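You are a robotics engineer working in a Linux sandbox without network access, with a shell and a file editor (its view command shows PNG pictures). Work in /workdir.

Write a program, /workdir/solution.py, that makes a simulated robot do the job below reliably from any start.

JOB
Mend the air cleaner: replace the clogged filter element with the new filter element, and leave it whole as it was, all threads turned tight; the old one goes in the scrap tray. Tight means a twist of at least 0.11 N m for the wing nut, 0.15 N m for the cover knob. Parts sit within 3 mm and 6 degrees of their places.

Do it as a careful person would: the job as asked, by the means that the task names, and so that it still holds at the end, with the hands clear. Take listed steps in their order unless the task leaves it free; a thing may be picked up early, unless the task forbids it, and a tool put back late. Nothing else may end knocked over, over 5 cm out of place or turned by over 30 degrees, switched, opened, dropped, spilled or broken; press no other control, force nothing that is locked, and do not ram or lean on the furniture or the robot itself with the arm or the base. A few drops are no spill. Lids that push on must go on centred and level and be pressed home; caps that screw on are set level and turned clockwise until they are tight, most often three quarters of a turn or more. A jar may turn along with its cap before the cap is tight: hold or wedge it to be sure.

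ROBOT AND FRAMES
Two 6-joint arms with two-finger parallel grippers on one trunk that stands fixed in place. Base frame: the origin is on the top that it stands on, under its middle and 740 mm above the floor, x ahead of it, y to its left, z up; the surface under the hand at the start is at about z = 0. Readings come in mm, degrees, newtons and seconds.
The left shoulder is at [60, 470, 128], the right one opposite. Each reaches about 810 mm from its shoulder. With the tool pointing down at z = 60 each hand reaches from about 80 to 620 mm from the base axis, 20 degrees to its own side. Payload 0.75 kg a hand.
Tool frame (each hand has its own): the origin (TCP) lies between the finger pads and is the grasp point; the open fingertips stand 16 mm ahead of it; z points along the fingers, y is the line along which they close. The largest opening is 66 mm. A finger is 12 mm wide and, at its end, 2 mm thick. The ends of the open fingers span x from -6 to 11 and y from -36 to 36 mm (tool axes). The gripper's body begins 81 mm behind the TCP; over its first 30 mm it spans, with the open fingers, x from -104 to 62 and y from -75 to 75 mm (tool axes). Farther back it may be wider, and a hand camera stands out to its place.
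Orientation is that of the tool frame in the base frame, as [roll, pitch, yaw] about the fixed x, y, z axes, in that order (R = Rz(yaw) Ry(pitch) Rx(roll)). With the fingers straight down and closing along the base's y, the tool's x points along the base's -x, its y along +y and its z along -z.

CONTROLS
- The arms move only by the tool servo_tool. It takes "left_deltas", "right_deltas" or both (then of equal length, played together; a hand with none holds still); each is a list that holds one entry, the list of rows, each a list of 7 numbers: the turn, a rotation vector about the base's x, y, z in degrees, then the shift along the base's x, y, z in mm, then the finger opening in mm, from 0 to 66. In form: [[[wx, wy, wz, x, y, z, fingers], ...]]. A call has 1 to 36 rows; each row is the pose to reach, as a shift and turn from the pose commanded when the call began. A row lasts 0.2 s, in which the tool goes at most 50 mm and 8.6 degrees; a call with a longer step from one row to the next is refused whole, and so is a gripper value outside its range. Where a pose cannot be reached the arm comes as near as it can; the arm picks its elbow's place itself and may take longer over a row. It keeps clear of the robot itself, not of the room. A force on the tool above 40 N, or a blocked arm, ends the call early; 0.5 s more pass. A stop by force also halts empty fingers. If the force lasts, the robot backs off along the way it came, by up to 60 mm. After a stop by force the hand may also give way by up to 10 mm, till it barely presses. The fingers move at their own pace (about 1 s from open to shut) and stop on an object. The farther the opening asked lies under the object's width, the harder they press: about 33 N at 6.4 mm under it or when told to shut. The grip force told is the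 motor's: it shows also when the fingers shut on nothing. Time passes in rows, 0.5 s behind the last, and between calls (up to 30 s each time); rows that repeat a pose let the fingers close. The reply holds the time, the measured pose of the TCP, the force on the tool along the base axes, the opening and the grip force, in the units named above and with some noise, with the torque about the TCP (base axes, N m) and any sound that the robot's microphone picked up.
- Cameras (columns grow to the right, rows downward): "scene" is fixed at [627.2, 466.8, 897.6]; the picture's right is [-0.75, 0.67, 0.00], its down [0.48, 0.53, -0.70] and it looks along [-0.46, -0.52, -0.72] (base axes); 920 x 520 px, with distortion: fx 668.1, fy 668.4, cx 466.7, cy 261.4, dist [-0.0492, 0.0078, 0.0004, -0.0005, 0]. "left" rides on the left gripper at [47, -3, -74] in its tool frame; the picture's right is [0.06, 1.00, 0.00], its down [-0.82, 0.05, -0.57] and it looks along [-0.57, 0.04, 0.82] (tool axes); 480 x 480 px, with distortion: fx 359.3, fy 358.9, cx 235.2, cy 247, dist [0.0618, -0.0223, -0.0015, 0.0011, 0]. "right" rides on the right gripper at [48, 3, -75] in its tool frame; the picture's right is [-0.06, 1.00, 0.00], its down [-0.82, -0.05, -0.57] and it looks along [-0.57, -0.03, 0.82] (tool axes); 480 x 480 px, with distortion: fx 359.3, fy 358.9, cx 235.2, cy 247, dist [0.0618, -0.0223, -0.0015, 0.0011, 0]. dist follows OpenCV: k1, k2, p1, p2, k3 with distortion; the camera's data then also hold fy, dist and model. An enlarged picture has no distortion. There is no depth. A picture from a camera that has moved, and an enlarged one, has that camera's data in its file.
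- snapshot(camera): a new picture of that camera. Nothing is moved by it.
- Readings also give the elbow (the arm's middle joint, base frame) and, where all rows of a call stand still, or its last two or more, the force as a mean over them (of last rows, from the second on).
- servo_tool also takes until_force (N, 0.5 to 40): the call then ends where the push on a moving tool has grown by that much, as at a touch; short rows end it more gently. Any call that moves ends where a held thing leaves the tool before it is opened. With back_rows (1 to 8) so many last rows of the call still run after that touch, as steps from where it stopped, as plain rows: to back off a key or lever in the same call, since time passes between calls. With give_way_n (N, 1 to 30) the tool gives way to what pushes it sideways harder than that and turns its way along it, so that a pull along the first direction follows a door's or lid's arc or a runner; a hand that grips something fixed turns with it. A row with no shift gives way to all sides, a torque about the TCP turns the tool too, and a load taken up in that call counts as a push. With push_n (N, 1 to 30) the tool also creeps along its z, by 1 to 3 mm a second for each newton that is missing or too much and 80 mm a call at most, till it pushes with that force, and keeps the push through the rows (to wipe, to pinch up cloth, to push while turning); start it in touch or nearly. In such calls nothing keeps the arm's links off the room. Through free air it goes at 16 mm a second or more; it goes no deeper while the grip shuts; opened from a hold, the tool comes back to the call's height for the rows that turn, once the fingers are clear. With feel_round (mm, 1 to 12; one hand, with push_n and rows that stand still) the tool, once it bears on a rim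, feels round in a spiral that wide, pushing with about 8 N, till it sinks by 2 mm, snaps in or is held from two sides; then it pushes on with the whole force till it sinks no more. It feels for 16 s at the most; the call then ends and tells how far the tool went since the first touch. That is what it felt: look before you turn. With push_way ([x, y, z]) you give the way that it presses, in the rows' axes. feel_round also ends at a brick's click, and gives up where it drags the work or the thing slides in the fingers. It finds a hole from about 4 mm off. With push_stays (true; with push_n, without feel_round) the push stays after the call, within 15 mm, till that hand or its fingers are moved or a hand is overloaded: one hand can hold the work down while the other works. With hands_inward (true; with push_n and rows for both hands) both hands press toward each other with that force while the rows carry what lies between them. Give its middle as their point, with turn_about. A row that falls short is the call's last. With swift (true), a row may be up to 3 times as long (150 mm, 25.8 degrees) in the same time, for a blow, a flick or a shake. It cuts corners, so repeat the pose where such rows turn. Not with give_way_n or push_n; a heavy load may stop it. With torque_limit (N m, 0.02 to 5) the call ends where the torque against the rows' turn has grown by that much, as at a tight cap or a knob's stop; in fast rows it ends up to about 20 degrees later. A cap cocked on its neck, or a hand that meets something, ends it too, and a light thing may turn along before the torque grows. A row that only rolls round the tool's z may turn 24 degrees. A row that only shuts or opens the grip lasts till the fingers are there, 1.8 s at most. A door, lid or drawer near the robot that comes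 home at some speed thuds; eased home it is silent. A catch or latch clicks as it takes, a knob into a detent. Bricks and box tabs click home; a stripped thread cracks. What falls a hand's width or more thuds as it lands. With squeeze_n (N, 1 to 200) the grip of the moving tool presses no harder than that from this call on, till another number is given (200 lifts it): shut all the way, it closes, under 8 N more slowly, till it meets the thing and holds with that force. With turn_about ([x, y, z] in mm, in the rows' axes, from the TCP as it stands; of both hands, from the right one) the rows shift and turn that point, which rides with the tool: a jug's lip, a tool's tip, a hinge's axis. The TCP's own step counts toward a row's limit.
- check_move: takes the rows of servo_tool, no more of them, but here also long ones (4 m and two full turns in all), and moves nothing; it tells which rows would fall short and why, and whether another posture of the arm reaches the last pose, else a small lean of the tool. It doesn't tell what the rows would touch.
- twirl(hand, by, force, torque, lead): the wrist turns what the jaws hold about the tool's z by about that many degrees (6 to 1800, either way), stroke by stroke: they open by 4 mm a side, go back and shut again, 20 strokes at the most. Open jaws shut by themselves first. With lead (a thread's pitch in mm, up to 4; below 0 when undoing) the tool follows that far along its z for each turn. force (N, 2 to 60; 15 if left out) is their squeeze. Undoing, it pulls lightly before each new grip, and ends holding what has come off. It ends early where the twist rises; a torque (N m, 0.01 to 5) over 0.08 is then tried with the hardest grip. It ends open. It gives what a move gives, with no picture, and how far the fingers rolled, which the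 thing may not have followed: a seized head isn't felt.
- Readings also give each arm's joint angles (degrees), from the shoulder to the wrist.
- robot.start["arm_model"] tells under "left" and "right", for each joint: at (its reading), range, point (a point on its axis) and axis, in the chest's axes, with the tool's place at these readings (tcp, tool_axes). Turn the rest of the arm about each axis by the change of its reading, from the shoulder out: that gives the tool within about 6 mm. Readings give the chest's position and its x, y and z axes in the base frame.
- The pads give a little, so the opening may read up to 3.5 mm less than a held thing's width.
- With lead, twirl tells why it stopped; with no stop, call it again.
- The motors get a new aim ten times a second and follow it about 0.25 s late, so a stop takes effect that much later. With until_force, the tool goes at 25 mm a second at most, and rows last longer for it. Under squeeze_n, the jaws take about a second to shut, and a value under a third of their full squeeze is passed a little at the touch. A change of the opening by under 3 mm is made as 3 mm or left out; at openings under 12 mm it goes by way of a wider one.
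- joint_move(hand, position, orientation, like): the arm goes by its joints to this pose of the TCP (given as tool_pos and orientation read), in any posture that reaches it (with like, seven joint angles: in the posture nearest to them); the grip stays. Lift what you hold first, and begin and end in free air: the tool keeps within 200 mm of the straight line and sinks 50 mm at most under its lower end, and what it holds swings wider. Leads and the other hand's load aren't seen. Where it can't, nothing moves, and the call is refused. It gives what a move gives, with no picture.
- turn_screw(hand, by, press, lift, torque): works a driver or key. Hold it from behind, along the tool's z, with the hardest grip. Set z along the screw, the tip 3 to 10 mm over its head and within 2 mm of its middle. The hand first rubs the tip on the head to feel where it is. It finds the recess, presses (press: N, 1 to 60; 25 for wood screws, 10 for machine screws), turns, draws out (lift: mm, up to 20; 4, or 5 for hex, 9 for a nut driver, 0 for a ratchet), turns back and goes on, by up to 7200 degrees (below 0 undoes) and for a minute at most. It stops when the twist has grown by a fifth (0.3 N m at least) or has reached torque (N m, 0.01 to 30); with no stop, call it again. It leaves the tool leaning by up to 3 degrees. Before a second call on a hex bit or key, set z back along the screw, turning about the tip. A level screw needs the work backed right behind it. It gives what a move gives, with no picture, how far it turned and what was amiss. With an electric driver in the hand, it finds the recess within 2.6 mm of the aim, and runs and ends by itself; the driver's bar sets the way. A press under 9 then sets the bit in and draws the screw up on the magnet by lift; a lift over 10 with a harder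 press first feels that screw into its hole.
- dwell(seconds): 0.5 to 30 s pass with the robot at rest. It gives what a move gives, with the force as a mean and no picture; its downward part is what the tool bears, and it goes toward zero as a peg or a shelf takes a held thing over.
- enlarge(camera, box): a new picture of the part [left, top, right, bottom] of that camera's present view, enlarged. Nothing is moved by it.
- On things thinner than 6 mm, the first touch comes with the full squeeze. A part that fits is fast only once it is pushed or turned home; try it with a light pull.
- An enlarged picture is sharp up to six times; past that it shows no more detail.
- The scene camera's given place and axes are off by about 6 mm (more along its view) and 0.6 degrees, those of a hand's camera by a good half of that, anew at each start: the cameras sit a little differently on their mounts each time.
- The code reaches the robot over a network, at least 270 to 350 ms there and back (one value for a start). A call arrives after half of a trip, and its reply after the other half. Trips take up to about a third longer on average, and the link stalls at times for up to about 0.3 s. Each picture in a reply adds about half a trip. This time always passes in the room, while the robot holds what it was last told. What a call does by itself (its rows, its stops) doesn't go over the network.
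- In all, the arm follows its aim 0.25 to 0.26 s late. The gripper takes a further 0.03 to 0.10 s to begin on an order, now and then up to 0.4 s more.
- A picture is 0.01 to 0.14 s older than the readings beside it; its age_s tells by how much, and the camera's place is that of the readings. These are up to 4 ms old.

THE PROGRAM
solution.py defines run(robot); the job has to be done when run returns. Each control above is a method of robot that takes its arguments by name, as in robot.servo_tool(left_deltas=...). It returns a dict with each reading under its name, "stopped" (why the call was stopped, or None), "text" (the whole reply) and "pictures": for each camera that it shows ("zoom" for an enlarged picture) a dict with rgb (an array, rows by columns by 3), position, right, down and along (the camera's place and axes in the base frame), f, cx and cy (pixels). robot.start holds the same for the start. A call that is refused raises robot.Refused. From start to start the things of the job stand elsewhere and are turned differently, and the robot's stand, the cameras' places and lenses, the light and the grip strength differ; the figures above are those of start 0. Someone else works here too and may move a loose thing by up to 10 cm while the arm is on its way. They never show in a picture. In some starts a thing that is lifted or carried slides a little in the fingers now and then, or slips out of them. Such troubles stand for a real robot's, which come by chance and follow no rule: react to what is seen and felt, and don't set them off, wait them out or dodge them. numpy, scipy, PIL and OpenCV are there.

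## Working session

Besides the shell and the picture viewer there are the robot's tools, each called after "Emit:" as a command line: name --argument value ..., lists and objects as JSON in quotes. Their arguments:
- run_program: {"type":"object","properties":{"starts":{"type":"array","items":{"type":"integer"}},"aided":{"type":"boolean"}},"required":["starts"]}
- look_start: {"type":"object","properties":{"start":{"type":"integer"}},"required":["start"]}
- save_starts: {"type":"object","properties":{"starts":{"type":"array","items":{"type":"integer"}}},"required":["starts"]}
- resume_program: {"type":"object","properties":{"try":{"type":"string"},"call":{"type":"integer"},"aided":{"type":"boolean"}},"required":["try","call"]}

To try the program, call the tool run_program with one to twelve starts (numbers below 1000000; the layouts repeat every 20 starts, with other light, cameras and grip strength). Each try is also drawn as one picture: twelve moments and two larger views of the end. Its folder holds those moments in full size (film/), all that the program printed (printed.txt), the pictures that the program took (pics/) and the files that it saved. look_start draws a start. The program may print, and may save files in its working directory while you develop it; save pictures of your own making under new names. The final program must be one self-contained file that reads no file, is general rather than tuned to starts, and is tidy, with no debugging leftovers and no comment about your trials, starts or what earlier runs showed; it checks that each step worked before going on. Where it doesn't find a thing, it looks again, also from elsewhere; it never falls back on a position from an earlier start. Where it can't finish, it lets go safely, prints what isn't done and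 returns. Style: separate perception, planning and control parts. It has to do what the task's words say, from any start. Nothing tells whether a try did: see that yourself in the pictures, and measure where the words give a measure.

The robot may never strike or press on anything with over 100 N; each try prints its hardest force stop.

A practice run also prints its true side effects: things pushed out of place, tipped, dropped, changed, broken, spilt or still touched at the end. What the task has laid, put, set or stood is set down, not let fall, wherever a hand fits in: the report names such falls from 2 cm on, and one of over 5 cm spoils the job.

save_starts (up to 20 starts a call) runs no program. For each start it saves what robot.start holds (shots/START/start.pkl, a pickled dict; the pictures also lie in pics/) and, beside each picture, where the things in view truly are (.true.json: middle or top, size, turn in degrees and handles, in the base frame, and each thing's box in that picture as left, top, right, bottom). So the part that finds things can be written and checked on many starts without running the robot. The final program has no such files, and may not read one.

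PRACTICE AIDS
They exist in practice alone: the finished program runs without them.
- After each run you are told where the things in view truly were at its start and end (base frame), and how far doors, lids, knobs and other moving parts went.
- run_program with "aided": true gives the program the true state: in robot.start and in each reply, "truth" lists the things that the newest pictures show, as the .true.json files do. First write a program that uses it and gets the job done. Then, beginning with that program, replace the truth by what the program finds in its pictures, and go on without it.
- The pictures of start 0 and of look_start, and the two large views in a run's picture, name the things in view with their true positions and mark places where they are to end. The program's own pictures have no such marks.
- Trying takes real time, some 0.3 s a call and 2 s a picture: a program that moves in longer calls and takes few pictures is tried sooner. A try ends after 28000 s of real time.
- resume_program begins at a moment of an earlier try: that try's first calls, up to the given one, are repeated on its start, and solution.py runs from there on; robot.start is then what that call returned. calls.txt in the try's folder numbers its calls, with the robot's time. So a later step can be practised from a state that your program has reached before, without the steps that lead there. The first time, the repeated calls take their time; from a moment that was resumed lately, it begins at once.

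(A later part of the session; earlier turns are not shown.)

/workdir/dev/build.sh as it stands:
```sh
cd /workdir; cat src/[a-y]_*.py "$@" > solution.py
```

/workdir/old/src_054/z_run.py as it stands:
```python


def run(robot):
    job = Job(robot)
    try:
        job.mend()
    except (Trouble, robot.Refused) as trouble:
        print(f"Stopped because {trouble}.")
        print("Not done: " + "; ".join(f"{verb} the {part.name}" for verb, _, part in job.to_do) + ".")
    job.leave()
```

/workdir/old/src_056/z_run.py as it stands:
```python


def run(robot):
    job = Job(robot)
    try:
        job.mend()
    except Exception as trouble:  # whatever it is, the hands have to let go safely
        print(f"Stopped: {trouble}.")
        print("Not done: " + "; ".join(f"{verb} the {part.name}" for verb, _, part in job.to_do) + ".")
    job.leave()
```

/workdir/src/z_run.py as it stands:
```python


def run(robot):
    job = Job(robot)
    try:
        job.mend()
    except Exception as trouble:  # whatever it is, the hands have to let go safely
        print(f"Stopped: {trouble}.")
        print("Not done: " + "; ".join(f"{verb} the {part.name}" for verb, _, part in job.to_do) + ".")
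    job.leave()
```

```bash
cd /workdir; cat src/f_arm.py src/e_chain.py
```

```text
class Arm:
    """Moves one hand in true coordinates, against the errors of its readings and the friction of its joints."""

    def __init__(self, robot, side):
        self.robot, self.side = robot, side
        self.chain = Chain(robot.start, side)
        self._note(robot.start)
        self.ways = np.zeros(6)
        self.drag = {1: [6.0], -1: [4.0]}
        self.command, self.adrift = self.read, True  # adrift: the robot's commanded pose is only roughly known
        self.opening = min(self.width, 66.0)
        self.errors = np.zeros(13)
        self.mount = None
        self.gains = None
        self.part, self.held = None, None
        self.nose = 0.0  # how far ahead of the hand lies the point that is steered

    def _note(self, reply):
        def reading(name):
            return np.array(reply[f"{self.side}_{name}"], float)

        axes = Rotation.from_euler("xyz", reading("orientation"), degrees=True).as_matrix()
        self.read = pose(reading("tool_pos"), axes) @ PADS
        self.posture = reading("joint angles")
        self.angles = self.chain.solve(self.read, self.posture[JOINTS])
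        self.width = float(reading("width"))
        self.force = reading("contact_force")
        self.torque = reading("torque")
        self.stopped = reply["stopped"]
        self.fell_short = "out of reach" in reply["text"]

    def true_pose(self, angles, errors=None):
        """The hand's true pose at joint angles as they are read."""
        errors = self.errors if errors is None else errors
        hand = nudged(self.chain.forward(angles + errors[:6])[0], errors[6:9])
        return hand @ pose([*errors[9:11], 0], turn([*errors[11:13], 0]))

    @property
    def hand(self):
        return self.true_pose(self.angles)

    @property
    def shoulder(self):
        return self.chain.points[1] + self.errors[6:9]

    def bearing(self, position):
        """The direction from the shoulder to a position."""
        x, y, _ = position - self.shoulder
        return np.degrees(np.arctan2(y, x))

    def facing(self, position, yaw):
        """Of the two headings along a yaw, the one that leads away from the shoulder."""
        bearing = self.bearing(position)
        return bearing + wrapped(yaw - bearing, 180)

    def twist(self, hand):
        return wrapped(heading_of(hand) - self.bearing(hand[:3, 3]))

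    def reach_left(self, position):
        """How much farther the arm could stretch with the fingers straight down at a position."""
        return self.chain.span - norm(position + [0, 0, self.chain.hand_length] - self.shoulder)

    def at_ease(self, hand):
        """Tells whether the arm reaches a pose with all its joints well off their stops and the wrist bent."""
        angles = self._angles_for(hand, self.angles)
        slack = np.minimum(angles - self.chain.low, self.chain.high - angles)
        return slack.min() > 5 and abs(angles[WRIST[1]]) > 10 and norm(gap(self.true_pose(angles), hand)) < 1

    def within_reach(self, hand):
        """The pose, drawn toward the shoulder as far as needed."""
        inward = -3 * along(self.bearing(hand[:3, 3]))
        for _ in range(100):
            if self.reach_left(hand[:3, 3]) < 8:
                hand = nudged(hand, inward)
        return hand

    def fit_errors(self, sightings):
        """Explain sightings (joint angles, true pose) by offsets of the joints, the base and the hand."""
        spread = np.r_[[3] * 6, 25, 25, 3, 1, 1, 0.3, 0.3]

        def misses(errors):
            gaps = [gap(self.true_pose(angles, errors), true) for angles, true in sightings]
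            return np.r_[np.ravel(gaps / np.repeat([0.3, 0.12], 3)), errors / spread]

        self.errors = least_squares(misses, self.errors, loss="soft_l1", f_scale=2, x_scale=spread).x

    def _angles_for(self, hand, guess):
        """Joint angles, as they will read, for a true pose."""
        plain = hand @ inverse(pose([*self.errors[9:11], 0], turn([*self.errors[11:13], 0])))
        return self.chain.solve(nudged(plain, -self.errors[6:9]), guess + self.errors[:6]) - self.errors[:6]

    def _aim(self, angles):
        return self.chain.forward(angles)[0]

    def _lag(self):
        return self.chain.solve(self.command, self.angles) - self.angles

    def _lead(self, angles, ways):
        """How far the aim of each joint has to lead it to turn it one way (1), the other (-1) or not at all (0)."""
        lever = norm((self._aim(angles)[:3, 3] - self.chain.points[1])[:2])
        sag = np.array([0.03, -lever / 405, -0.35, 0, -0.1, 0.03])
        friction = np.array([0.15, lever / 590, 0.36, 0.12, 0.16, 0.15])
        return sag + ways * friction

    def play(self, commands, **options):
        """Run through commanded poses. Tells whether the rows ran to their end."""
        rows, last = [], self.command @ inverse(PADS)
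        for command in commands:
            step = gap(last, command @ inverse(PADS))
            count = int(max(norm(step[:3]) / 48, norm(step[3:]) / (25 if options.get("swift") else 8.4))) + 1
            rows += [nudged(last, step * (k + 1) / count) for k in range(count)]
            last = rows[-1]
        for first in range(0, len(rows), 36):
            start = self.command @ inverse(PADS)
            deltas = [[*np.roll(gap(start, row), 3).tolist(), float(self.opening)] for row in rows[first:first + 36]]
            self._note(self.robot.servo_tool(**{f"{self.side}_deltas": [deltas]}, **options))
            self.command = rows[first:first + 36][-1] @ PADS
            if self.stopped or self.fell_short:
                band = self._lead(self.angles, -1), self._lead(self.angles, 1)
                lag = np.clip(0 if self.stopped else self._lag(), *band)
                self.command, self.adrift = self._aim(self.angles + lag), True
            if self.stopped:
                break
        if self.part and (self.width < 1.5 or "left the tool" in (self.stopped or "")):
            part, self.part, self.nose = self.part, None, 0.0
            raise Trouble(f"the {part.name} left the fingers")
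        return not self.stopped

    def anchor(self):
        """In free air, tell the robot the commanded pose outright if the two have come apart."""
        if self.adrift:
            tool = self.command @ inverse(PADS)
            angles = Rotation.from_matrix(tool[:3, :3]).as_euler("xyz", degrees=True)
            try:
                self._note(self.robot.joint_move(hand=self.side, position=tool[:3, 3].tolist(),
                                                 orientation=angles.tolist(), like=self.posture.tolist()))
            except self.robot.Refused:
                return
            self.adrift = bool(self.stopped)

    def _follow(self, hands, **options):
        """Go through true poses, leading each joint by its friction."""
        commands, angles = [], self.angles
        for hand in hands:
            earlier, angles = angles, self._angles_for(hand, angles)
            self.ways = np.clip((angles - earlier) / 0.06, -1, 1)
            commands.append(self._aim(angles + self._lead(angles, self.ways)))
        return self.play(commands, **options)

    def travel(self, *hands, opening=None, pace=7):
        """Go through free air by way of these poses, never rolling the wrist through its end stop."""
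        self.opening = self.opening if opening is None else opening
        path = [self.hand]
        for end in hands:
            start = path[-1]
            leans = [inverse(downward(p[:3, 3], heading_of(p))) @ p for p in (start, end)]
            lean = gap(*leans)[3:]
            swing = self.twist(end) - self.twist(start) + wrapped(self.bearing(end[:3, 3]) - self.bearing(start[:3, 3]))
            count = int(max(norm(end[:3, 3] - start[:3, 3]) / 30, (abs(swing) + norm(lean)) / pace)) + 1
            path += [downward(start[:3, 3] * (1 - share) + end[:3, 3] * share, heading_of(start) + swing * share)
                     @ nudged(leans[0], np.r_[0, 0, 0, lean * share]) for share in np.arange(1, count + 1) / count]
        if not self._follow(path[1:], swift=pace > 8):
            raise Trouble(f"the {self.side} hand was stopped on its way")

    def _slopes(self):
        hand, slopes = self.chain.forward(self.angles + self.errors[:6])
        slopes[:3] += np.radians(np.cross(slopes[3:].T, self.nose * hand[:3, 2])).T
        return slopes

    def _gap_to(self, target):
        nose = pose([0, 0, self.nose])
        return gap(self.hand @ nose, target @ nose)

    def _turns(self, shift, joints):
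        """Turns of only these joints for a short step, true in place and as near as can be in direction."""
        weights, turns = np.repeat([1, 0.2], 3), np.zeros(6)
        turns[joints] = np.linalg.lstsq(self._slopes()[:, joints] * weights[:, None], shift * weights, rcond=None)[0]
        return turns

    def _step(self, turns, ways=None):
        """Turn the joints a little. One that has stuck so far keeps part of the lead that it had."""
        if np.abs(turns).max() > 20:
            raise Trouble(f"the {self.side} hand is far off its way")
        self.ways = np.sign(turns) * (np.abs(turns) > 0.04) if ways is None else ways
        edge = self._lead(self.angles, self.ways)
        beyond = self._lag() - edge
        return self.play([self._aim(self.angles + turns + edge + 0.6 * beyond * (self.ways * beyond >= 0))])

    def _note_drag(self, way):
        """After a rise (way 1) or descent (-1) through free air, note the force that the joints' friction shows as."""
        if np.all((self.ways * self._slopes()[2] * way)[[SHOULDER, ELBOW]] > 0):
            self.drag[way] = self.drag[way][-6:] + [-way * self.force[2]]

    def hover(self, target, height):
        """Come down the last 21 mm to a height over the target, with the hand set true, ready to glide."""
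        for above in (14, 7, 0):
            shift = self._gap_to(nudged(target, [0, 0, height + above]))
            shift[2] = min(shift[2], -3)
            turns = self._turns(shift, [SWING, SHOULDER, ELBOW, *WRIST])
            if self._step(turns if abs(turns[SWING]) > 0.15 else self._turns(shift, [SHOULDER, ELBOW, *WRIST])):
                self._note_drag(-1)

    def go_straight(self, target):
        """Go slowly along a straight line. Tells whether nothing stopped the hand."""
        step = gap(self.hand, target)
        count = int(norm(step[:3]) / 12) + 1
        return self._follow([nudged(self.hand, step * (k + 1) / count) for k in range(count)])

    def rise(self, height):
        """Go straight up through free air."""
        if self.go_straight(nudged(self.hand, [0, 0, height])):
            self._note_drag(1)

    def _steering(self, target):
        """The step to a pose. A hand that has come to lean is held by something and is not steered sideways."""
        error = self._gap_to(target)
        error[:2] *= ramp(norm(error[3:5]), 3.5, 2.5)
        return error

    def glide(self, target, longest=7.0, force=5.0):
        """Rise or sink to a pose in steps that each make up for the sideways error of the last.

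        Shoulder and elbow never turn back, so that their friction shows as a steady force.
        Returns how far short of the target's height the hand was held up by a force beyond that, or 0.
        """
        way, earlier = int(np.sign(target[2, 3] - self.hand[2, 3])), []
        for _ in range(60):
            error = self._steering(target)
            left = error[2] * way
            if left < 0.7:
                return 0.0
            pushed = earlier and -way * self.force[2] > np.median(self.drag[way]) + force
            if pushed or (len(earlier) > 3 and earlier[-4] - left < 0.5):
                break
            earlier.append(left)
            shift = np.r_[np.clip(error[:2], -3, 3), way * left / np.ceil(left / longest), 0.4 * error[3:5], error[5]]
            onward = way * np.sign(self._slopes()[2])
            turns = self._turns(shift, [SHOULDER, ELBOW, *WRIST])
            turns = self._turns(shift, [j for j in (SHOULDER, ELBOW) if turns[j] * onward[j] > 0] + WRIST)
            ways = np.sign(turns) * (np.abs(turns) > 0.04)
            ways[[SHOULDER, ELBOW]] = onward[[SHOULDER, ELBOW]]
            if not self._step(turns, ways):
                break
        return max(0.0, (target[2, 3] - self.hand[2, 3]) * way)

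    def settle(self, target, depth):
        """Glide the last few mm to a pose, ending no more than depth under it, or to a touch."""
        for _ in range(3):
            if -depth < self.hand[2, 3] - target[2, 3] < 0.7:
                return
            if self.glide(target, longest=3, force=3) > 0:
                return self.relax()

    def trim(self, target, within=0.45):
        """Bring the hand right over or under a pose by the wrist alone, which has the least friction."""
        for _ in range(6):
            error = self._steering(target) * [1, 1, 0, 0, 0, 1]
            if norm(error[:2]) < within:
                return
            self._step(self._turns(error, WRIST))

    def shift(self, target):
        """Go a short way sideways to a pose, and get there closely."""
        for _ in range(2):
            if self._follow([target]):
                break
        self.trim(target)

    def relax(self):
        """Stop pushing on whatever the hand touches."""
        self.play([self._aim(self.angles + self._lead(self.angles, 0))])

    def grip(self, opening, squeeze=200):
        self.opening = opening
        self.play([self.command], squeeze_n=squeeze)

    def grasp(self, part, where):
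        """Shut the fingers on a part that lies at that pose."""
        self.grip(0, part.squeeze)
        if abs(self.width - part.width) > 3:
            raise Trouble(f"the fingers missed the {part.name}")
        held = inverse(self.hand) @ where
        yaw = yaw_of(where) - heading_of(self.hand)
        yaw = yaw - wrapped(yaw, 180) if part.bulky else yaw if part.period else 0
        lean = np.degrees(np.arctan2(-held[0, 2], -held[2, 2]))
        axes = turn([0, 180 + lean * (abs(lean) > 12), 0]) @ turn([0, 0, yaw])
        self.part, self.held = part, pose(held[:3, 3] * [1, 0, 1], axes)

    def pose_for(self, where, heading):
        """The hand's pose, near that heading, that brings the held part to a place."""
        spin = heading - heading_of(where @ inverse(self.held))
        spin -= wrapped(spin, 180) if self.part.bulky else 0
        return where @ upright([0, 0, 0], spin) @ inverse(self.held)

    @property
    def load(self):
        """The pose of the held part."""
        return self.hand @ self.held

    def release(self, opening):
        self.part, self.nose = None, 0.0
        self.relax()
        self.grip(opening)

    def roll(self, axis, angle, rise=0.0, press=0.0, pace=7.5, **options):
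        """Turn the hand about an upright axis, anticlockwise as seen from above, aiming press mm too low."""
        start, count = self.hand, int(abs(angle) / pace) + 1
        return self._follow([
            pose(axis + turn([0, 0, angle * share]) @ (start[:3, 3] - axis) + [0, 0, rise * share - press],
                 turn([0, 0, angle * share]) @ start[:3, :3])
            for share in np.arange(1, count + 1) / count], swift=pace > 8, **options)

    def wind(self, angle):
        """Turn the hand's aim clockwise a little further. Returns the torque against that."""
        self.play([self.command @ pose(axes=turn([0, 0, angle]))])
        return self.torque[2]

    def look(self):
        """A view from the hand's camera once the arm has settled, with the fingers masked."""
        self._note(self.robot.dwell(seconds=0.5))
        view = View(self.robot.snapshot(camera=self.side)["pictures"][self.side], self.gains)
        self.gains = view.gains
        if self.mount is None:
            self.mount = fit_mount(view, inverse(self.read) @ view.camera, self.width)
        view.camera = self.hand @ self.mount
        view.hide(placed(fingers(self.width) + finger_roots(self.width), self.hand))
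        return view


# ======================================================================
# Control: one arm
# ======================================================================

JOINTS = [0, 1, 3, 4, 5, 6]  # those of the readings that move
SWING, SHOULDER, ELBOW, WRIST = 0, 1, 2, [3, 4, 5]
PADS = pose([3.0, 0, 0])  # the middle of the pads in the tool's axes; "hand" poses are those of this point


class Chain:
    """Kinematics of one arm."""

    def __init__(self, start, side):
        model = start["arm_model"][side]
        chest = pose(start["chest position"], axes_of(start["chest axes"]))
        self.zero = np.array(model["at"])[JOINTS]
        self.low, self.high = np.array(model["range"])[JOINTS].T
        self.points = carried(chest, np.array(model["point"])[JOINTS])
        self.axes = np.array(model["axis"])[JOINTS] @ chest[:3, :3].T
        self.axes /= np.linalg.norm(self.axes, axis=1, keepdims=True)
        self.hand = chest @ pose(model["tcp"], axes_of(model["tool_axes"])) @ PADS
        self.span = norm(self.points[2] - self.points[1]) + norm(self.points[4] - self.points[2])
        self.hand_length = norm(self.hand[:3, 3] - self.points[4])

    def forward(self, angles):
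        """The hand's pose, and its step for one degree of each joint."""
        link, axes, points = np.eye(4), [], []
        for axis, point, angle in zip(self.axes, self.points, angles - self.zero):
            axes.append(link[:3, :3] @ axis)
            points.append(carried(link, point))
            spin = turn(axis * angle)
            link = link @ pose(point - spin @ point, spin)
        hand = link @ self.hand
        shifts = np.radians(np.cross(axes, hand[:3, 3] - np.array(points)))
        return hand, np.vstack([shifts.T, np.array(axes).T])

    def solve(self, hand, guess):
        """Joint angles near the guess for a hand pose."""
        angles = np.array(guess, float)
        for _ in range(30):
            reached, slopes = self.forward(angles)
            step = np.linalg.lstsq(slopes, gap(reached, hand), rcond=1e-6)[0]
            angles += step * min(1.0, 20 / (np.abs(step).max() + 1e-9))
            if np.abs(step).max() < 1e-3:
                break
        return angles
```

```bash
cd /workdir; cat src/c_vision.py
```

```text
# ======================================================================
# Perception: pictures, colours and outline fits
# ======================================================================

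WOOD = np.array([200.0, 170.0, 122.0])


def ramp(value, zero, one):
    return np.clip((value - zero) / (one - zero), 0, 1)


def likeness(rgb, colour):
    """How much white-balanced pixels look like one of the named colours, from 0 to 1."""
    if colour.startswith("not "):
        return 1 - likeness(rgb, colour[4:])
    red, green, blue = np.moveaxis(np.maximum(rgb, 0) + 4.0, -1, 0)
    warm, cool = np.log(red / green), np.log(blue / green)
    if colour == "wood":
        return ramp(warm, -0.07, -0.01) * ramp(warm, 0.45, 0.35) * ramp(cool, -0.14, -0.22) * ramp(green, 40, 60)
    if colour == "pale":
        return ramp(blue, 60, 130) * ramp(cool, -0.24, -0.12)
    if colour == "green":
        return ramp(warm, 0.0, -0.14) * ramp(cool, 0.15, 0.0)
    if colour == "red":
        return ramp(warm, 0.42, 0.62) * ramp(cool + 0.1 * warm, -0.34, -0.2)
    if colour == "orange":
        return ramp(warm, 0.38, 0.55) * ramp(cool, -0.12, -0.26) * ramp(red, 70, 110)
    if colour == "brown":
        return ramp(np.abs(warm - 0.31), 0.25, 0.19) * ramp(cool + 0.3 * warm, -0.21, -0.14) * ramp(red, 210, 180)
    if colour == "yellow":
        return ramp(cool + 1.3 * np.maximum(warm, 0), -0.22, -0.32) * ramp(np.abs(warm - 0.2), 0.32, 0.25)
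    if colour == "blue":
        return ramp(cool, 0.2, 0.4)
    if colour == "grey":
        return ramp(cool, -0.24, -0.12) * ramp(cool, 0.35, 0.25) * ramp(np.abs(warm), 0.2, 0.1)
    if colour == "dark grey":
        dark = np.maximum(ramp(red, 90, 70), ramp(red, 160, 120) * ramp(cool, -0.26, -0.14))
        return dark * ramp(warm, 0.55, 0.35) * ramp(warm, -0.25, -0.12)
    if colour == "sooty":
        return np.maximum(likeness(rgb, "brown"), ramp(red, 90, 60))
    if colour == "black":
        return ramp(red, 125, 85) * ramp(warm, 0.6, 0.4) * ramp(warm, -0.25, -0.12)
    raise ValueError(colour)


class View:
    """A picture without lens distortion, balanced on the colour of the bench.

    camera is the pose that it was taken from and hidden marks the pixels that show nothing of use.
    """

    def __init__(self, picture, gains=None):
        self.focal = np.array([picture["f"], picture.get("fy", picture["f"])], float)
        self.centre = np.array([picture["cx"], picture["cy"]], float)
        self.camera = pose(picture["position"], axes_of([picture["right"], picture["down"], picture["along"]]))
        rgb = np.asarray(picture["rgb"], np.float32)
        self.size = np.array(rgb.shape[1::-1])
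        self.hidden = np.zeros(rgb.shape[:2], bool)
        if np.any(picture.get("dist", 0)):
            lens = np.array([[self.focal[0], 0, self.centre[0]], [0, self.focal[1], self.centre[1]], [0, 0, 1]])
            x, y = cv2.initUndistortRectifyMap(lens, np.array(picture["dist"], float), None, lens,
                                               tuple(self.size), cv2.CV_32FC1)
            rgb = cv2.remap(rgb, x, y, cv2.INTER_CUBIC, borderMode=cv2.BORDER_REPLICATE)
            self.hidden = (x < 0) | (y < 0) | (x > self.size[0] - 1) | (y > self.size[1] - 1)
        self.gains = self._balance(rgb, gains)
        self.rgb = rgb * self.gains.astype(np.float32)
        self._likeness = {}

    @staticmethod
    def _balance(rgb, earlier):
        pixels = np.maximum(rgb[::3, ::3].reshape(-1, 3), 1)
        warm, cool = np.log(pixels[:, 0] / pixels[:, 1]), np.log(pixels[:, 2] / pixels[:, 1])
        wood = (warm > 0.03) & (warm < 0.32) & (cool < -0.17) & (cool > -0.55) & (pixels[:, 1] > 80)
        if wood.mean() < 0.08:
            return np.ones(3) if earlier is None else earlier
        return WOOD / np.median(pixels[wood], axis=0)

    def likeness(self, colour):
        if colour not in self._likeness:
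            self._likeness[colour] = likeness(self.rgb, colour).astype(np.float32) * ~self.hidden
        return self._likeness[colour]

    def pixels(self, points):
        """Where points show."""
        points = (np.atleast_2d(points) - self.camera[:3, 3]) @ self.camera[:3, :3]
        return np.clip(points[:, :2] / np.maximum(points[:, 2:], 1.0) * self.focal + self.centre, -2000, 2000)

    def on_plane(self, pixel, point, normal=(0, 0, 1)):
        """What a pixel shows of the plane through a point."""
        ray = self.camera[:3, :3] @ np.r_[(pixel - self.centre) / self.focal, 1]
        return self.camera[:3, 3] + ray * ((point - self.camera[:3, 3]) @ normal) / min(ray @ normal, -1e-3)

    def scale(self, point):
        """Pixels for one mm at a point."""
        return self.focal[0] / max(1.0, (point - self.camera[:3, 3]) @ self.camera[:3, 2])

    def paint(self, pieces, margin=0, box=None):
        """Picture of the number of the piece that each pixel shows, with -1 for none."""
        low, high = (np.zeros(2, int), self.size) if box is None else box
        canvas = np.full((high - low)[::-1], -1, np.int16)
        for number, piece in enumerate(pieces):
            hull = cv2.convexHull(np.round((self.pixels(piece.points) - low) * 8).astype(np.int32))
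            cv2.fillConvexPoly(canvas, hull, number, shift=3)
            if margin:
                cv2.polylines(canvas, [hull], True, number, 2 * margin, shift=3)
        return canvas

    def share(self, pieces):
        """How much of the outline around the coloured pieces is in view."""
        hull = cv2.convexHull(self.pixels(corners_of([p for p in pieces if p.colour])).astype(np.float32))[:, 0]
        hull = np.vstack([hull, hull[:1]])
        marks = np.r_[0, np.cumsum(np.linalg.norm(np.diff(hull, axis=0), axis=1))]
        outline = np.array([np.interp(np.linspace(0, marks[-1], 100), marks, column) for column in hull.T]).T
        x, y = np.clip(np.round(outline).astype(int) + 1, 0, self.size + 1).T
        return float(np.mean(~np.pad(self.hidden, 1, constant_values=True)[y, x]))

    def wood_around(self, pieces):
        """How much of a band around the pieces shows the bench."""
        band = (self.paint(pieces, 10) >= 0) & (self.paint(pieces, 3) < 0) & ~self.hidden
        return self.likeness("wood")[band].sum() / max(1, band.sum())

    def hide(self, pieces, margin=3):
        self.hidden = self.hidden | (self.paint(pieces, margin) >= 0)
        self._likeness = {}


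Edges = namedtuple("Edges", "piece start end share normal pixel")


def visible_edges(view, pieces):
    """Points along the outlines of the coloured pieces where two colours should meet."""
    canvas = view.paint(pieces)
    canvas[view.hidden] = len(pieces)
    canvas = np.pad(canvas, 1, constant_values=len(pieces))
    colours = np.array([piece.colour or "" for piece in pieces] + ["hidden", "bench"])
    found = []
    for number in np.flatnonzero(colours[:-2] != ""):
        corners = view.pixels(pieces[number].points)
        start = cv2.convexHull(corners.astype(np.float32), returnPoints=False)[:, 0]
        end = np.roll(start, -1)
        sides = corners[end] - corners[start]
        lengths = np.maximum(np.linalg.norm(sides, axis=1), 1e-6)
        marks = np.r_[0, np.cumsum(lengths)]
        spots = np.arange(0, marks[-1] - 0.01, np.clip(marks[-1] / 120, 2, 6))
        side = np.searchsorted(marks, spots, side="right") - 1
        share = (spots - marks[side]) / lengths[side]
        normal = sides[side][:, ::-1] * [1, -1] / lengths[side][:, None]
        pixel = corners[start[side]] + sides[side] * share[:, None]
        keep = np.ones(len(spots), bool)
        for offset in (-3, -1.5, 1.5, 3.5):
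            x, y = np.clip(np.round(pixel + normal * offset).astype(int) + 1, 0, view.size + 1).T
            shown = canvas[y, x]
            same = colours[shown] == pieces[number].colour
            keep &= same if offset < 0 else ~same & (shown < number)
        found.append([column[keep] for column in
                      (np.full(len(spots), number), start[side], end[side], share, normal, pixel)])
    return Edges(*(np.concatenate(column) for column in zip(*found)))


def edge_offsets(view, pieces, edges, reach):
    """How far along its normal each edge point truly lies; NaN where no such edge shows."""
    steps = np.arange(-reach - 4, reach + 4.01, 0.5)
    lines = edges.pixel[:, None] + edges.normal[:, None] * steps[:, None]
    sideways = (edges.normal[:, ::-1] * [1, -1])[:, None]
    profile = np.mean([cv2.remap(view.rgb, (lines + k * sideways).astype(np.float32), None, cv2.INTER_LINEAR,
                                 borderMode=cv2.BORDER_REPLICATE) for k in (-1, 0, 1)], axis=0)
    inside = np.zeros(profile.shape[:2])
    for number in np.unique(edges.piece):
        rows = edges.piece == number
        inside[rows] = likeness(profile[rows], pieces[number].colour)
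    total = np.cumsum(inside, axis=1)
    middle = np.arange(8, len(steps) - 8)
    contrast = (total[:, middle - 1] - total[:, middle - 7] - total[:, middle + 6] + total[:, middle]) / 6
    best = np.argmax(contrast - 0.25 * (steps[middle] / reach) ** 2, axis=1)
    rows = np.arange(len(best))
    window = profile[rows[:, None], middle[best][:, None] + np.arange(-5, 6)]
    change = window[:, 0] - window[:, -1]
    share = np.einsum("nkc,nc->nk", window - window[:, -1:], change) / (np.sum(change ** 2, axis=1)[:, None] + 1)
    offset = steps[middle[best]] + (np.clip(share, 0, 1).sum(axis=1) - 5.5) / 2
    return np.where(contrast[rows, best] > 0.4, offset, np.nan)


def outline_offsets(view, scene, values, reach):
    """How far off the outline of scene(values) is at points along it, and how each value moves it there."""
    pieces = scene(values)
    edges = visible_edges(view, pieces)
    if len(edges.piece) < 12:
        return np.zeros(0), np.zeros((0, len(values)))
    first = np.cumsum([0] + [len(piece.points) for piece in pieces])[edges.piece]

    def outward(trial):
        corners = view.pixels(corners_of(scene(trial)))
        share = edges.share[:, None]
        pixel = corners[first + edges.start] * (1 - share) + corners[first + edges.end] * share
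        return np.sum((pixel - edges.pixel) * edges.normal, axis=1)

    slopes = np.array([outward(values + 0.05 * step) / 0.05 for step in np.eye(len(values))]).T
    return edge_offsets(view, pieces, edges, reach), slopes


def fit_outlines(views, scene, spread, reaches):
    """The values for which the pieces scene(values) match the pictures, and the share of the outline that agrees.

    spread is the expected size of each value and reaches are the search widths of the rounds in pixels.
    """
    spread, values, support = np.asarray(spread, float), np.zeros(len(spread)), 0.0
    for reach in reaches:
        offsets, slopes = map(np.concatenate, zip(*(outline_offsets(view, scene, values, reach) for view in views)))
        seen = np.isfinite(offsets)
        if seen.sum() < 10:
            return values, 0.0
        offsets, slopes = offsets[seen], slopes[seen]
        step, misses = np.zeros(len(values)), offsets
        for scale in np.geomspace(reach, 0.25 + reach / 8, 6):
            weights = 1 / (1 + (misses / scale) ** 2) ** 2
            normal = slopes.T * weights @ slopes + np.diag(spread ** -2)
            step = np.linalg.solve(normal, slopes.T * weights @ offsets - values / spread ** 2)
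            misses = offsets - slopes @ step
        values, support = values + step, float(np.sum(np.abs(misses) < 1.5) / len(seen))
    return values, support


def fit_pose(views, shape, guess, spread, widest):
    """The pose near a guess at which a shape's outline fits the views, and the share of it that agrees.

    spread is the doubt in the guess, along and about its own axes.
    """
    middle = pose(middle_of(shape))

    def moved(step):
        return guess @ middle @ pose(step[:3], turn(step[3:])) @ inverse(middle)

    step, support = fit_outlines(views, lambda step: placed(shape, moved(step)), spread, np.geomspace(widest, 2, 5))
    return moved(step), support


def window(image, low, high):
    """A part of an image, black beyond its borders."""
    shift = np.array([[1.0, 0, -low[0]], [0, 1, -low[1]]])
    return cv2.warpAffine(image, shift, tuple(int(size) for size in high - low), flags=cv2.INTER_NEAREST)


Match = namedtuple("Match", "merit contrast shift")


def best_match(view, pieces, reach):
    """The pixel shift at which the pieces' colours stand out best from their surroundings.

    The contrast is 1 at best. For the merit, what is hidden counts neither for nor against.
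    """
    corners = view.pixels(corners_of(pieces))
    band = int(np.clip(np.ptp(corners, axis=0).min() / 12, 3, 14))
    low = np.maximum(corners.min(axis=0).astype(int) - band - 1, -reach - band)
    high = np.minimum(corners.max(axis=0).astype(int) + band + 2, view.size + reach + band)
    if np.any(high - low < 3):
        return Match(0.0, 0.0, np.zeros(2))
    colours = np.array([piece.colour or "" for piece in pieces] + ["bench"])
    canvas = view.paint(pieces, box=(low, high))
    seen = window((~view.hidden).astype(np.float32), low - reach, high + reach)

    def total(image, mask):
        return cv2.matchTemplate(image, mask.astype(np.float32), cv2.TM_CCORR)

    gain, shown, area = np.zeros((2 * reach + 1,) * 2), np.zeros((2 * reach + 1,) * 2), 1
    for colour in sorted({name for name in colours[:-1] if name and not name.startswith("not ")}):
        inside = (colours == colour)[canvas]
        around = (cv2.dilate(inside.astype(np.uint8), np.ones((2 * band + 1,) * 2)) > 0) & ~inside
        around &= (colours != "")[canvas]
        like = window(view.likeness(colour), low - reach, high + reach)
        visible = total(seen, inside)
        gain += total(like, inside) - visible * total(like, around) / (total(seen, around) + 5)
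        shown += visible
        area += inside.sum()
    merit = (gain - 0.4 * shown) / area
    best = np.unravel_index(np.argmax(merit), merit.shape)
    return Match(merit[best], float(gain[best] / max(shown[best], 0.3 * area)), np.array(best[::-1], float) - reach)


Sighting = namedtuple("Sighting", "pose contrast support share")
RESTING = (5, 5, 1, 0.3, 0.3, 6)
LOOSELY = (10, 10, 10, 3, 3, 6)


def locate(view, shape, guess, radius, period=0, spread=RESTING):
    """Sighting of a shape within radius of the guess, and at any turn within the period.

    It is first shifted on its level till the colours agree. Then its outline is fitted.
    """
    step = min(period / 6, 4 if shape is NUT.shape else 12)  # the nut's wings are thin
    where, middle = guess, middle_of(shape)
    coarse = np.arange(-period / 2, period / 2, step) if period else [0]
    for yaws, within in ((coarse, radius), (step * np.array([-0.6, -0.3, 0, 0.3, 0.6]) if period else [0], radius / 4)):
        centre = carried(where, middle)
        reach = int(min(within * view.scale(centre), 150)) + 2
        trials = [where @ upright([0, 0, 0], yaw) for yaw in yaws]
        match, where = max(((best_match(view, placed(shape, trial), reach), trial) for trial in trials),
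                           key=lambda pair: pair[0].merit)
        if match.contrast < 0.3:
            return Sighting(guess, match.contrast, 0.0, 0.0)
        where = nudged(where, view.on_plane(view.pixels(centre)[0] + match.shift, centre, where[:3, 2]) - centre)
    widest = np.clip(np.ptp(view.pixels(corners_of(placed(shape, where))), axis=0).max() / 16, 3, 20)
    where, support = fit_pose([view], shape, where, spread, widest)
    pieces = placed(shape, where)
    return Sighting(where, best_match(view, pieces, 1).contrast, support, view.share(pieces))


def patches(view, thing, level):
    """Places on a level where a patch of a thing's colour and of about its size shows."""
    coloured = [piece for piece in thing.shape if piece.colour == thing.colour]
    middle = middle_of(coloured)
    mask = cv2.morphologyEx((view.likeness(thing.colour) > 0.5).astype(np.uint8), cv2.MORPH_CLOSE, np.ones((3, 3)))
    _, _, boxes, centres = cv2.connectedComponentsWithStats(mask)
    found = []
    for area, centre in zip(boxes[1:, cv2.CC_STAT_AREA], centres[1:]):
        place = view.on_plane(centre, middle + [0, 0, level]) - middle
        if area >= 20 and norm(place) < 650:
            if 0.25 < area / max(1, np.sum(view.paint(placed(coloured, pose(place))) >= 0)) < 2.5:
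                found.append(place)
    return found


def sightings(view, thing, near, spread, level=0):
    """Sightings of whatever might be a thing on a level, anywhere in the view; the nearest first."""
    places = patches(view, thing, level)
    if near is not None:
        places.sort(key=lambda place: norm(place - near[:3, 3]))
    radius, yaw = np.ptp(corners_of(thing.shape)[:, 1]) / 2, 0 if near is None else yaw_of(near)
    for place in places[:8]:
        yield locate(view, thing.shape, upright(place, yaw), radius, thing.period, spread)


def find(view, thing, near=None, spread=RESTING):
    """The pose of a thing that stands on the bench anywhere in the view, or None."""
    for where, contrast, support, share in sightings(view, thing, near, spread):
        if contrast > 0.65 and support > max(0.7, 1.5 - contrast) and share > (0.6 if thing is TRAY else 0.75):
            if thing in SCRAP or view.wood_around(placed(thing.shape, where)) > 0.25:  # else it is a picture of it
                return where
    return None


def find_fallen(views, part, near):
    """The pose of a part that may lean, lie on top of something or hang on the stud, if several views agree on it."""
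    guesses = [sighting.pose for view, level in product(views, range(0, 120, 18))
               for sighting in sightings(view, part, near, LOOSELY, level) if sighting.contrast > 0.55]
    guesses += [locate(view, part.shape, nudged(near, [0, 0, 10]), 110, part.period, LOOSELY).pose for view in views]
    guesses += [near @ pose([0, 0, 85], turn(45 * along(way))) @ pose([0, 0, -part.height / 2])
                for way in range(0, 360, 45)]
    rocking = 10 if part.bulky else 0.3  # the lean of a small part shows too poorly
    best, most = None, 0.5
    for guess in guesses:
        where = guess if part.bulky else upright(guess[:3, 3], yaw_of(guess))
        for widest in (20, 20, 8):
            where, support = fit_pose(views, part.shape, where, (10, 10, 10, rocking, rocking, 10), widest)
        if support > most and where[2, 2] > 0.5:
            if sum(view.share(placed(part.shape, where)) > 0.5 for view in views) > 1:
                best, most = where, support
    return best


def lies_flat(where):
    return where[2, 3] < 8 and tilt_of(where) < 4


def convincing(sighting):
    return sighting.support > (0.55 if sighting.contrast > 0.5 else 0.75)


def fit_mount(view, told, opening):
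    """The camera's true pose on the hand, from where the fingers show."""
    step, _ = fit_outlines([view], lambda step: placed(fingers(opening), view.camera @ inverse(nudged(told, step))),
                           [3, 3, 3, 0.3, 0.3, 0.3], (25, 25, 12, 6, 3, 2))
    return nudged(told, step)
```

```bash
cd /workdir; cat dev/hook.py dev/m_job.py; cat dev/m_slip3.py; cat dev/t_end.py
```

```text
# ---- dev hook ----
import pickle as _pk, sys as _sys
np.set_printoptions(precision=2, suppress=True, linewidth=200)
LOG=[]; _F=open('dev.txt','w'); RESUME=None; CUTAT=-1
def say(*a):
    print(' '.join(' '.join(str(x).split()) for x in a),file=_F,flush=True)
class Spy:
    def __init__(s,robot):
        s.r=robot; s.start=robot.start; s.Refused=robot.Refused; s.n=0; s.t=0; s.old=[]
        if RESUME:
            import glob
            rec=_pk.load(open(glob.glob('/workdir/runs/%s*/replies.pkl'%RESUME[0])[0],'rb')); [p.update(rgb=cv2.imdecode(np.frombuffer(p['rgb'],np.uint8),1)) for r in rec for p in (r.get('pictures') or {}).values() if isinstance(p['rgb'],bytes)]; s.start=rec[0]; s.old=rec[1:RESUME[1]+1]
        s.rec=[s.start]; s.truth=s.start.get('truth',[]); s.known={t['name']:t for t in s.truth}; SPY[:]=[s]
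    def __getattr__(s,name):
        def f(**kw):
            if s.n==CUTAT and not CUT: CUT.append(1); say('===== cut'); raise Cut()
            r=s.old[s.n] if s.n<len(s.old) else getattr(s.r,name)(**kw)
            s.n+=1; s.rec.append(r)
            if 'truth' in r and r.get('pictures'): s.truth=r['truth']; s.known.update({t['name']:t for t in s.truth})
            s.t=r.get('time',s.t); s.last=r
            return r
        return f
SPY=[]; CUT=[]
class Cut(BaseException): pass
def truth(robot,name):
    for t in robot.known.values():
        if name in t['name']: return t
def tr(robot,*names):
    for t in robot.truth:
        if any(n in t['name'] for n in names): say('   TRUE',t['name'],t.get('centre'),'yaw',t['yaw'],'tilt',t.get('tilt'),t.get('foot_top_z'))
_play=Arm.play
def play(s,rows,**o):
    ok=_play(s,rows,**o); T=s.hand; f=_sys._getframe(1); st=[]
    while f and len(st)<4 and f.f_code.co_name not in('run','<module>'):
        if f.f_code.co_name not in('_step','_follow'): st.append(f.f_code.co_name)
        f=f.f_back
    snd=[l for l in s.robot.last['text'].split('\n') if l and not l.startswith(('left_','right_','chest','time','stops so','stopped')) and 'joints allow' not in l]
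    say(s.robot.n,'t%.0f'%s.robot.t,s.side[0],'<'.join(st[:3]),np.round(T[:3,3],1),'h%.0f'%heading_of(T),'tl%.1f'%tilt_of(T),'lag',np.round(s._lag()[[1,2,4]],1),'F',np.round(s.force).astype(int),'Tz',s.torque[2],'w',s.width,(s.stopped or '')[:110],snd or '')
    return ok
Arm.play=play
_look=Arm.look
_anchor=Arm.anchor
def anchor(s):
    a=s.adrift; b=s.hand; _anchor(s)
    if a: say(s.robot.n,'t%.0f'%s.robot.t,s.side[0],'ANCHOR moved',np.round(gap(b,s.hand),1),'adrift',s.adrift,'lag',s._lag())
Arm.anchor=anchor
def callers(k=3,skip=('_step','_follow','<genexpr>','<listcomp>')):
    f=_sys._getframe(2); st=[]
    while f and len(st)<k and f.f_code.co_name not in('run','<module>'):
        if f.f_code.co_name not in skip: st.append(f.f_code.co_name)
        f=f.f_back
    return '<'.join(st)
def look(s):
    v=_look(s); v.n=s.robot.n
    LOG.append(dict(n=s.robot.n,side=s.side,truth=s.robot.last.get('truth'),camera=v.camera,mount=s.mount,hand=s.hand,read=s.read,width=s.width,by=callers(),tag=s.part.name if s.part else '',gains=v.gains,frame=frame(),seen=[]))
    return v
JOB=[]
def frame():
    """true frame -> the program's frame"""
    if not JOB or JOB[0].cleaner is None: return np.eye(4)
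    if len(JOB)<2:
        t=truth(SPY[0],'cleaner cover')
        if not t: return np.eye(4)
        y=yaw_of(JOB[0].cleaner); JOB.append(JOB[0].cleaner@inverse(upright([*t['centre'][:2],0],y+wrapped(t['yaw']-y,180)))); say('frame',gap(np.eye(4),JOB[1]))
    return JOB[1]
THINGS=(*PARTS,SLEEVE,TRAY)
_locate=locate
def locate(view,shape,guess,*a,**k):
    r=_locate(view,shape,guess,*a,**k); p=next((p for p in THINGS if p.shape is shape),None)
    name=p.name if p else 'stack'; t=truth(SPY[0],'cleaner cover' if name=='cover' else name) if SPY else None; d=''
    if t and t in SPY[0].truth and r.support:
        h=(p.height if p else 30)/2; c=carried(inverse(frame()),carried(r.pose,[0,0,h])); per=p.period if p else 180
        d='ERR %s yaw %.1f tilt %.1f/%s'%(np.round(c-t['centre'],1),wrapped(yaw_of(inverse(frame())@r.pose)-t['yaw'],per) if per else 0,tilt_of(r.pose),t.get('tilt'))
    if r.support and min(r[1:3])>.6 or 'sightings' not in callers(1): say('   SEE',name,callers(2),'c%.2f s%.2f v%.2f'%r[1:4],np.round(r.pose[:3,3],1),'moved',np.round(gap(guess,r.pose),1),d)
    if LOG and getattr(view,'n',0)==LOG[-1]['n']: LOG[-1]['seen'].append((name,guess,r.pose,r[1:3],a,k))
    return r
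_ji=Job.__init__
def _j(s,robot): JOB[:]=[s]; _ji(s,robot)
Job.__init__=_j
_ti=Trouble.__init__
def _t(s,*a): say('!!! TROUBLE',callers(4),*a); Exception.__init__(s,*a)
Trouble.__init__=_t
TAG=['']
Arm.look=look
def save(): _pk.dump(LOG,open('log.pkl','wb')); JOB and _pk.dump(dict(bare=JOB[0].bench.bare,things={k.name:[tuple(p) for p in placed(k.shape,v)] for k,v in JOB[0].bench.places.items()},errors=[a.errors for a in JOB[0].arms],cleaner=JOB[0].cleaner),open('bench.pkl','wb')); _pk.dump(squeeze(SPY[0].rec),open("replies.pkl","wb"))
_sur=Bench.surprises
def sur(s,view,p):
    r=_sur(s,view,p)
    if r.any(): say('!!! SURPRISE',callers(4),'view',view.n,'cells',r.sum(),'at',s.cells[r].mean(0),'near',p)
    return r
Bench.surprises=sur
_att=Job.do_next_step
def att(s):
    _,step,part=s.to_do[0]; say('=== STEP',step.__name__,part.name,'call',s.robot.n,'t',s.robot.t); r=_att(s)
    if step.__name__=='install':
        for t in s.robot.truth:
            if any(k in t['name'] for k in ('element','sleeve','washer','nut','cover')) and norm(carried(frame(),t['centre'])[:2]-s.axis[:2])<20:
                say('   END',t['name'],np.round(carried(frame(),t['centre'])-s.axis,1),'yaw',t['yaw'],'tilt',t.get('tilt'))
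    return r
Job.do_next_step=att
def squeeze(rec):
    for r in rec:
        for p in (r.get('pictures') or {}).values():
            if isinstance(p.get('rgb'),np.ndarray): p['rgb']=cv2.imencode('.png',np.ascontiguousarray(p['rgb']))[1].tobytes()
    return rec
def run(robot):
    robot=Spy(robot)
    try:
        j=Job(robot)
        try: j.mend(); say('DONE',robot.t)
        except (Trouble,robot.Refused) as t: say('FAILED',t)
        j.leave()
    finally: save()
SALT=0
def choose(rng):
    return [(COVER,'lift_off',rng.uniform(95,124)),(OLD_ELEMENT,'lift_off',rng.uniform(85,124)),((KNOB,NUT,WASHER,SEAL)[rng.integers(4)],'rise',20)]
import sys,glob,re,numpy as np
for d in sorted(glob.glob('/workdir/runs/%s_*'%sys.argv[1])):
    step=None; T={}; E={}
    for l in open(d+'/dev.txt'):
        if l.startswith('=== STEP'): step=' '.join(l.split(' call')[0].split()[2:])
        m=re.search(r'wind<wind_up.*Tz ([-\d.]+)',l)
        if m: T[step]=max(T.get(step,0),float(m[1]))
        m=re.match(r'END (.*?) \[(.*?)\] yaw (\S+) tilt (\S+)',l)
        if m: E[m[1]]=(np.array(m[2].split(),float),float(m[3]),m[4])
    print(d[-8:],' '.join('%s %.2f'%(k[8:],v) for k,v in T.items()),'|',' '.join('%s r%.1f z%.0f t%s'%(k.split()[0] if 'cover' not in k else k[-5:],np.hypot(*v[0][:2]),v[0][2],v[2]) for k,v in E.items()))
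```

```bash
cd /workdir; sh dev/build.sh src/z_run.py; cp solution.py old/final_060.py; diff old/final_057.py solution.py; awk 'length>120' solution.py | wc -l; python -m pyflakes solution.py 2>&1 | head; python -c "import solution"; grep -n "TROUBLE\|stop" runs/059_start709/dev.txt | head -20; cat runs/059_start709/printed.txt | tail -5
```

```text
1630,1631c1630,1631
<         """Turn on in small steps. Tells whether the twist has come to well over what counts as tight."""
<         peak = 0.0
---
>         """Turn on in small steps. Tells whether the twist came far over what counts as tight, or stayed well over."""
>         firm_steps = 0
1635,1637c1635,1637
<             torque = self.arm.wind(4)
<             peak = max(peak, torque)
<             if peak > TIGHT[part] + 0.19 or (peak > TIGHT[part] + 0.1 and torque < 0.6 * peak):
---
>             excess = self.arm.wind(4) - TIGHT[part]
>             firm_steps += excess > 0.1
>             if excess > 0.19 or firm_steps == 8:
0
python3.13: No module named pyflakes
590:638 t956 l grip<centre_sleeve<install [187.3 22. 63.8] h-90 tl0.1 lag [-0.4 0. -0. ] F [-1 2 -2] Tz 0.02 w 51.6 stopped in row 1 (left hand): the held thing left the tool; the commanded pose is now the measured one 
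933:1003 t1489 l roll<screw_tight<install [187.8 17.9 101.8] h-56 tl0.4 lag [-0.4 0. -0. ] F [ 0 -2 3] Tz -0.04 w 15.4 stopped in row 30 (left hand): the force on the tool passed its limit at 40 N (the readings are from after the 
959:1030 t1526 l roll<screw_tight<install [187.4 18.3 102.8] h47 tl3.7 lag [-0.4 0. -0. ] F [-1 4 0] Tz -0.08 w 15.1 stopped in row 7 (left hand): the torque grew by the amount asked; the commanded pose is now the measured one 
1165:1237 t1868 l roll<screw_tight<install [187.5 18.3 130.4] h77 tl0.6 lag [-0.4 -0. 0. ] F [ 0 4 -1] Tz -0.22 w 31.9 stopped in row 2 (left hand): the torque grew by the amount asked; the commanded pose is now the measured one 
```

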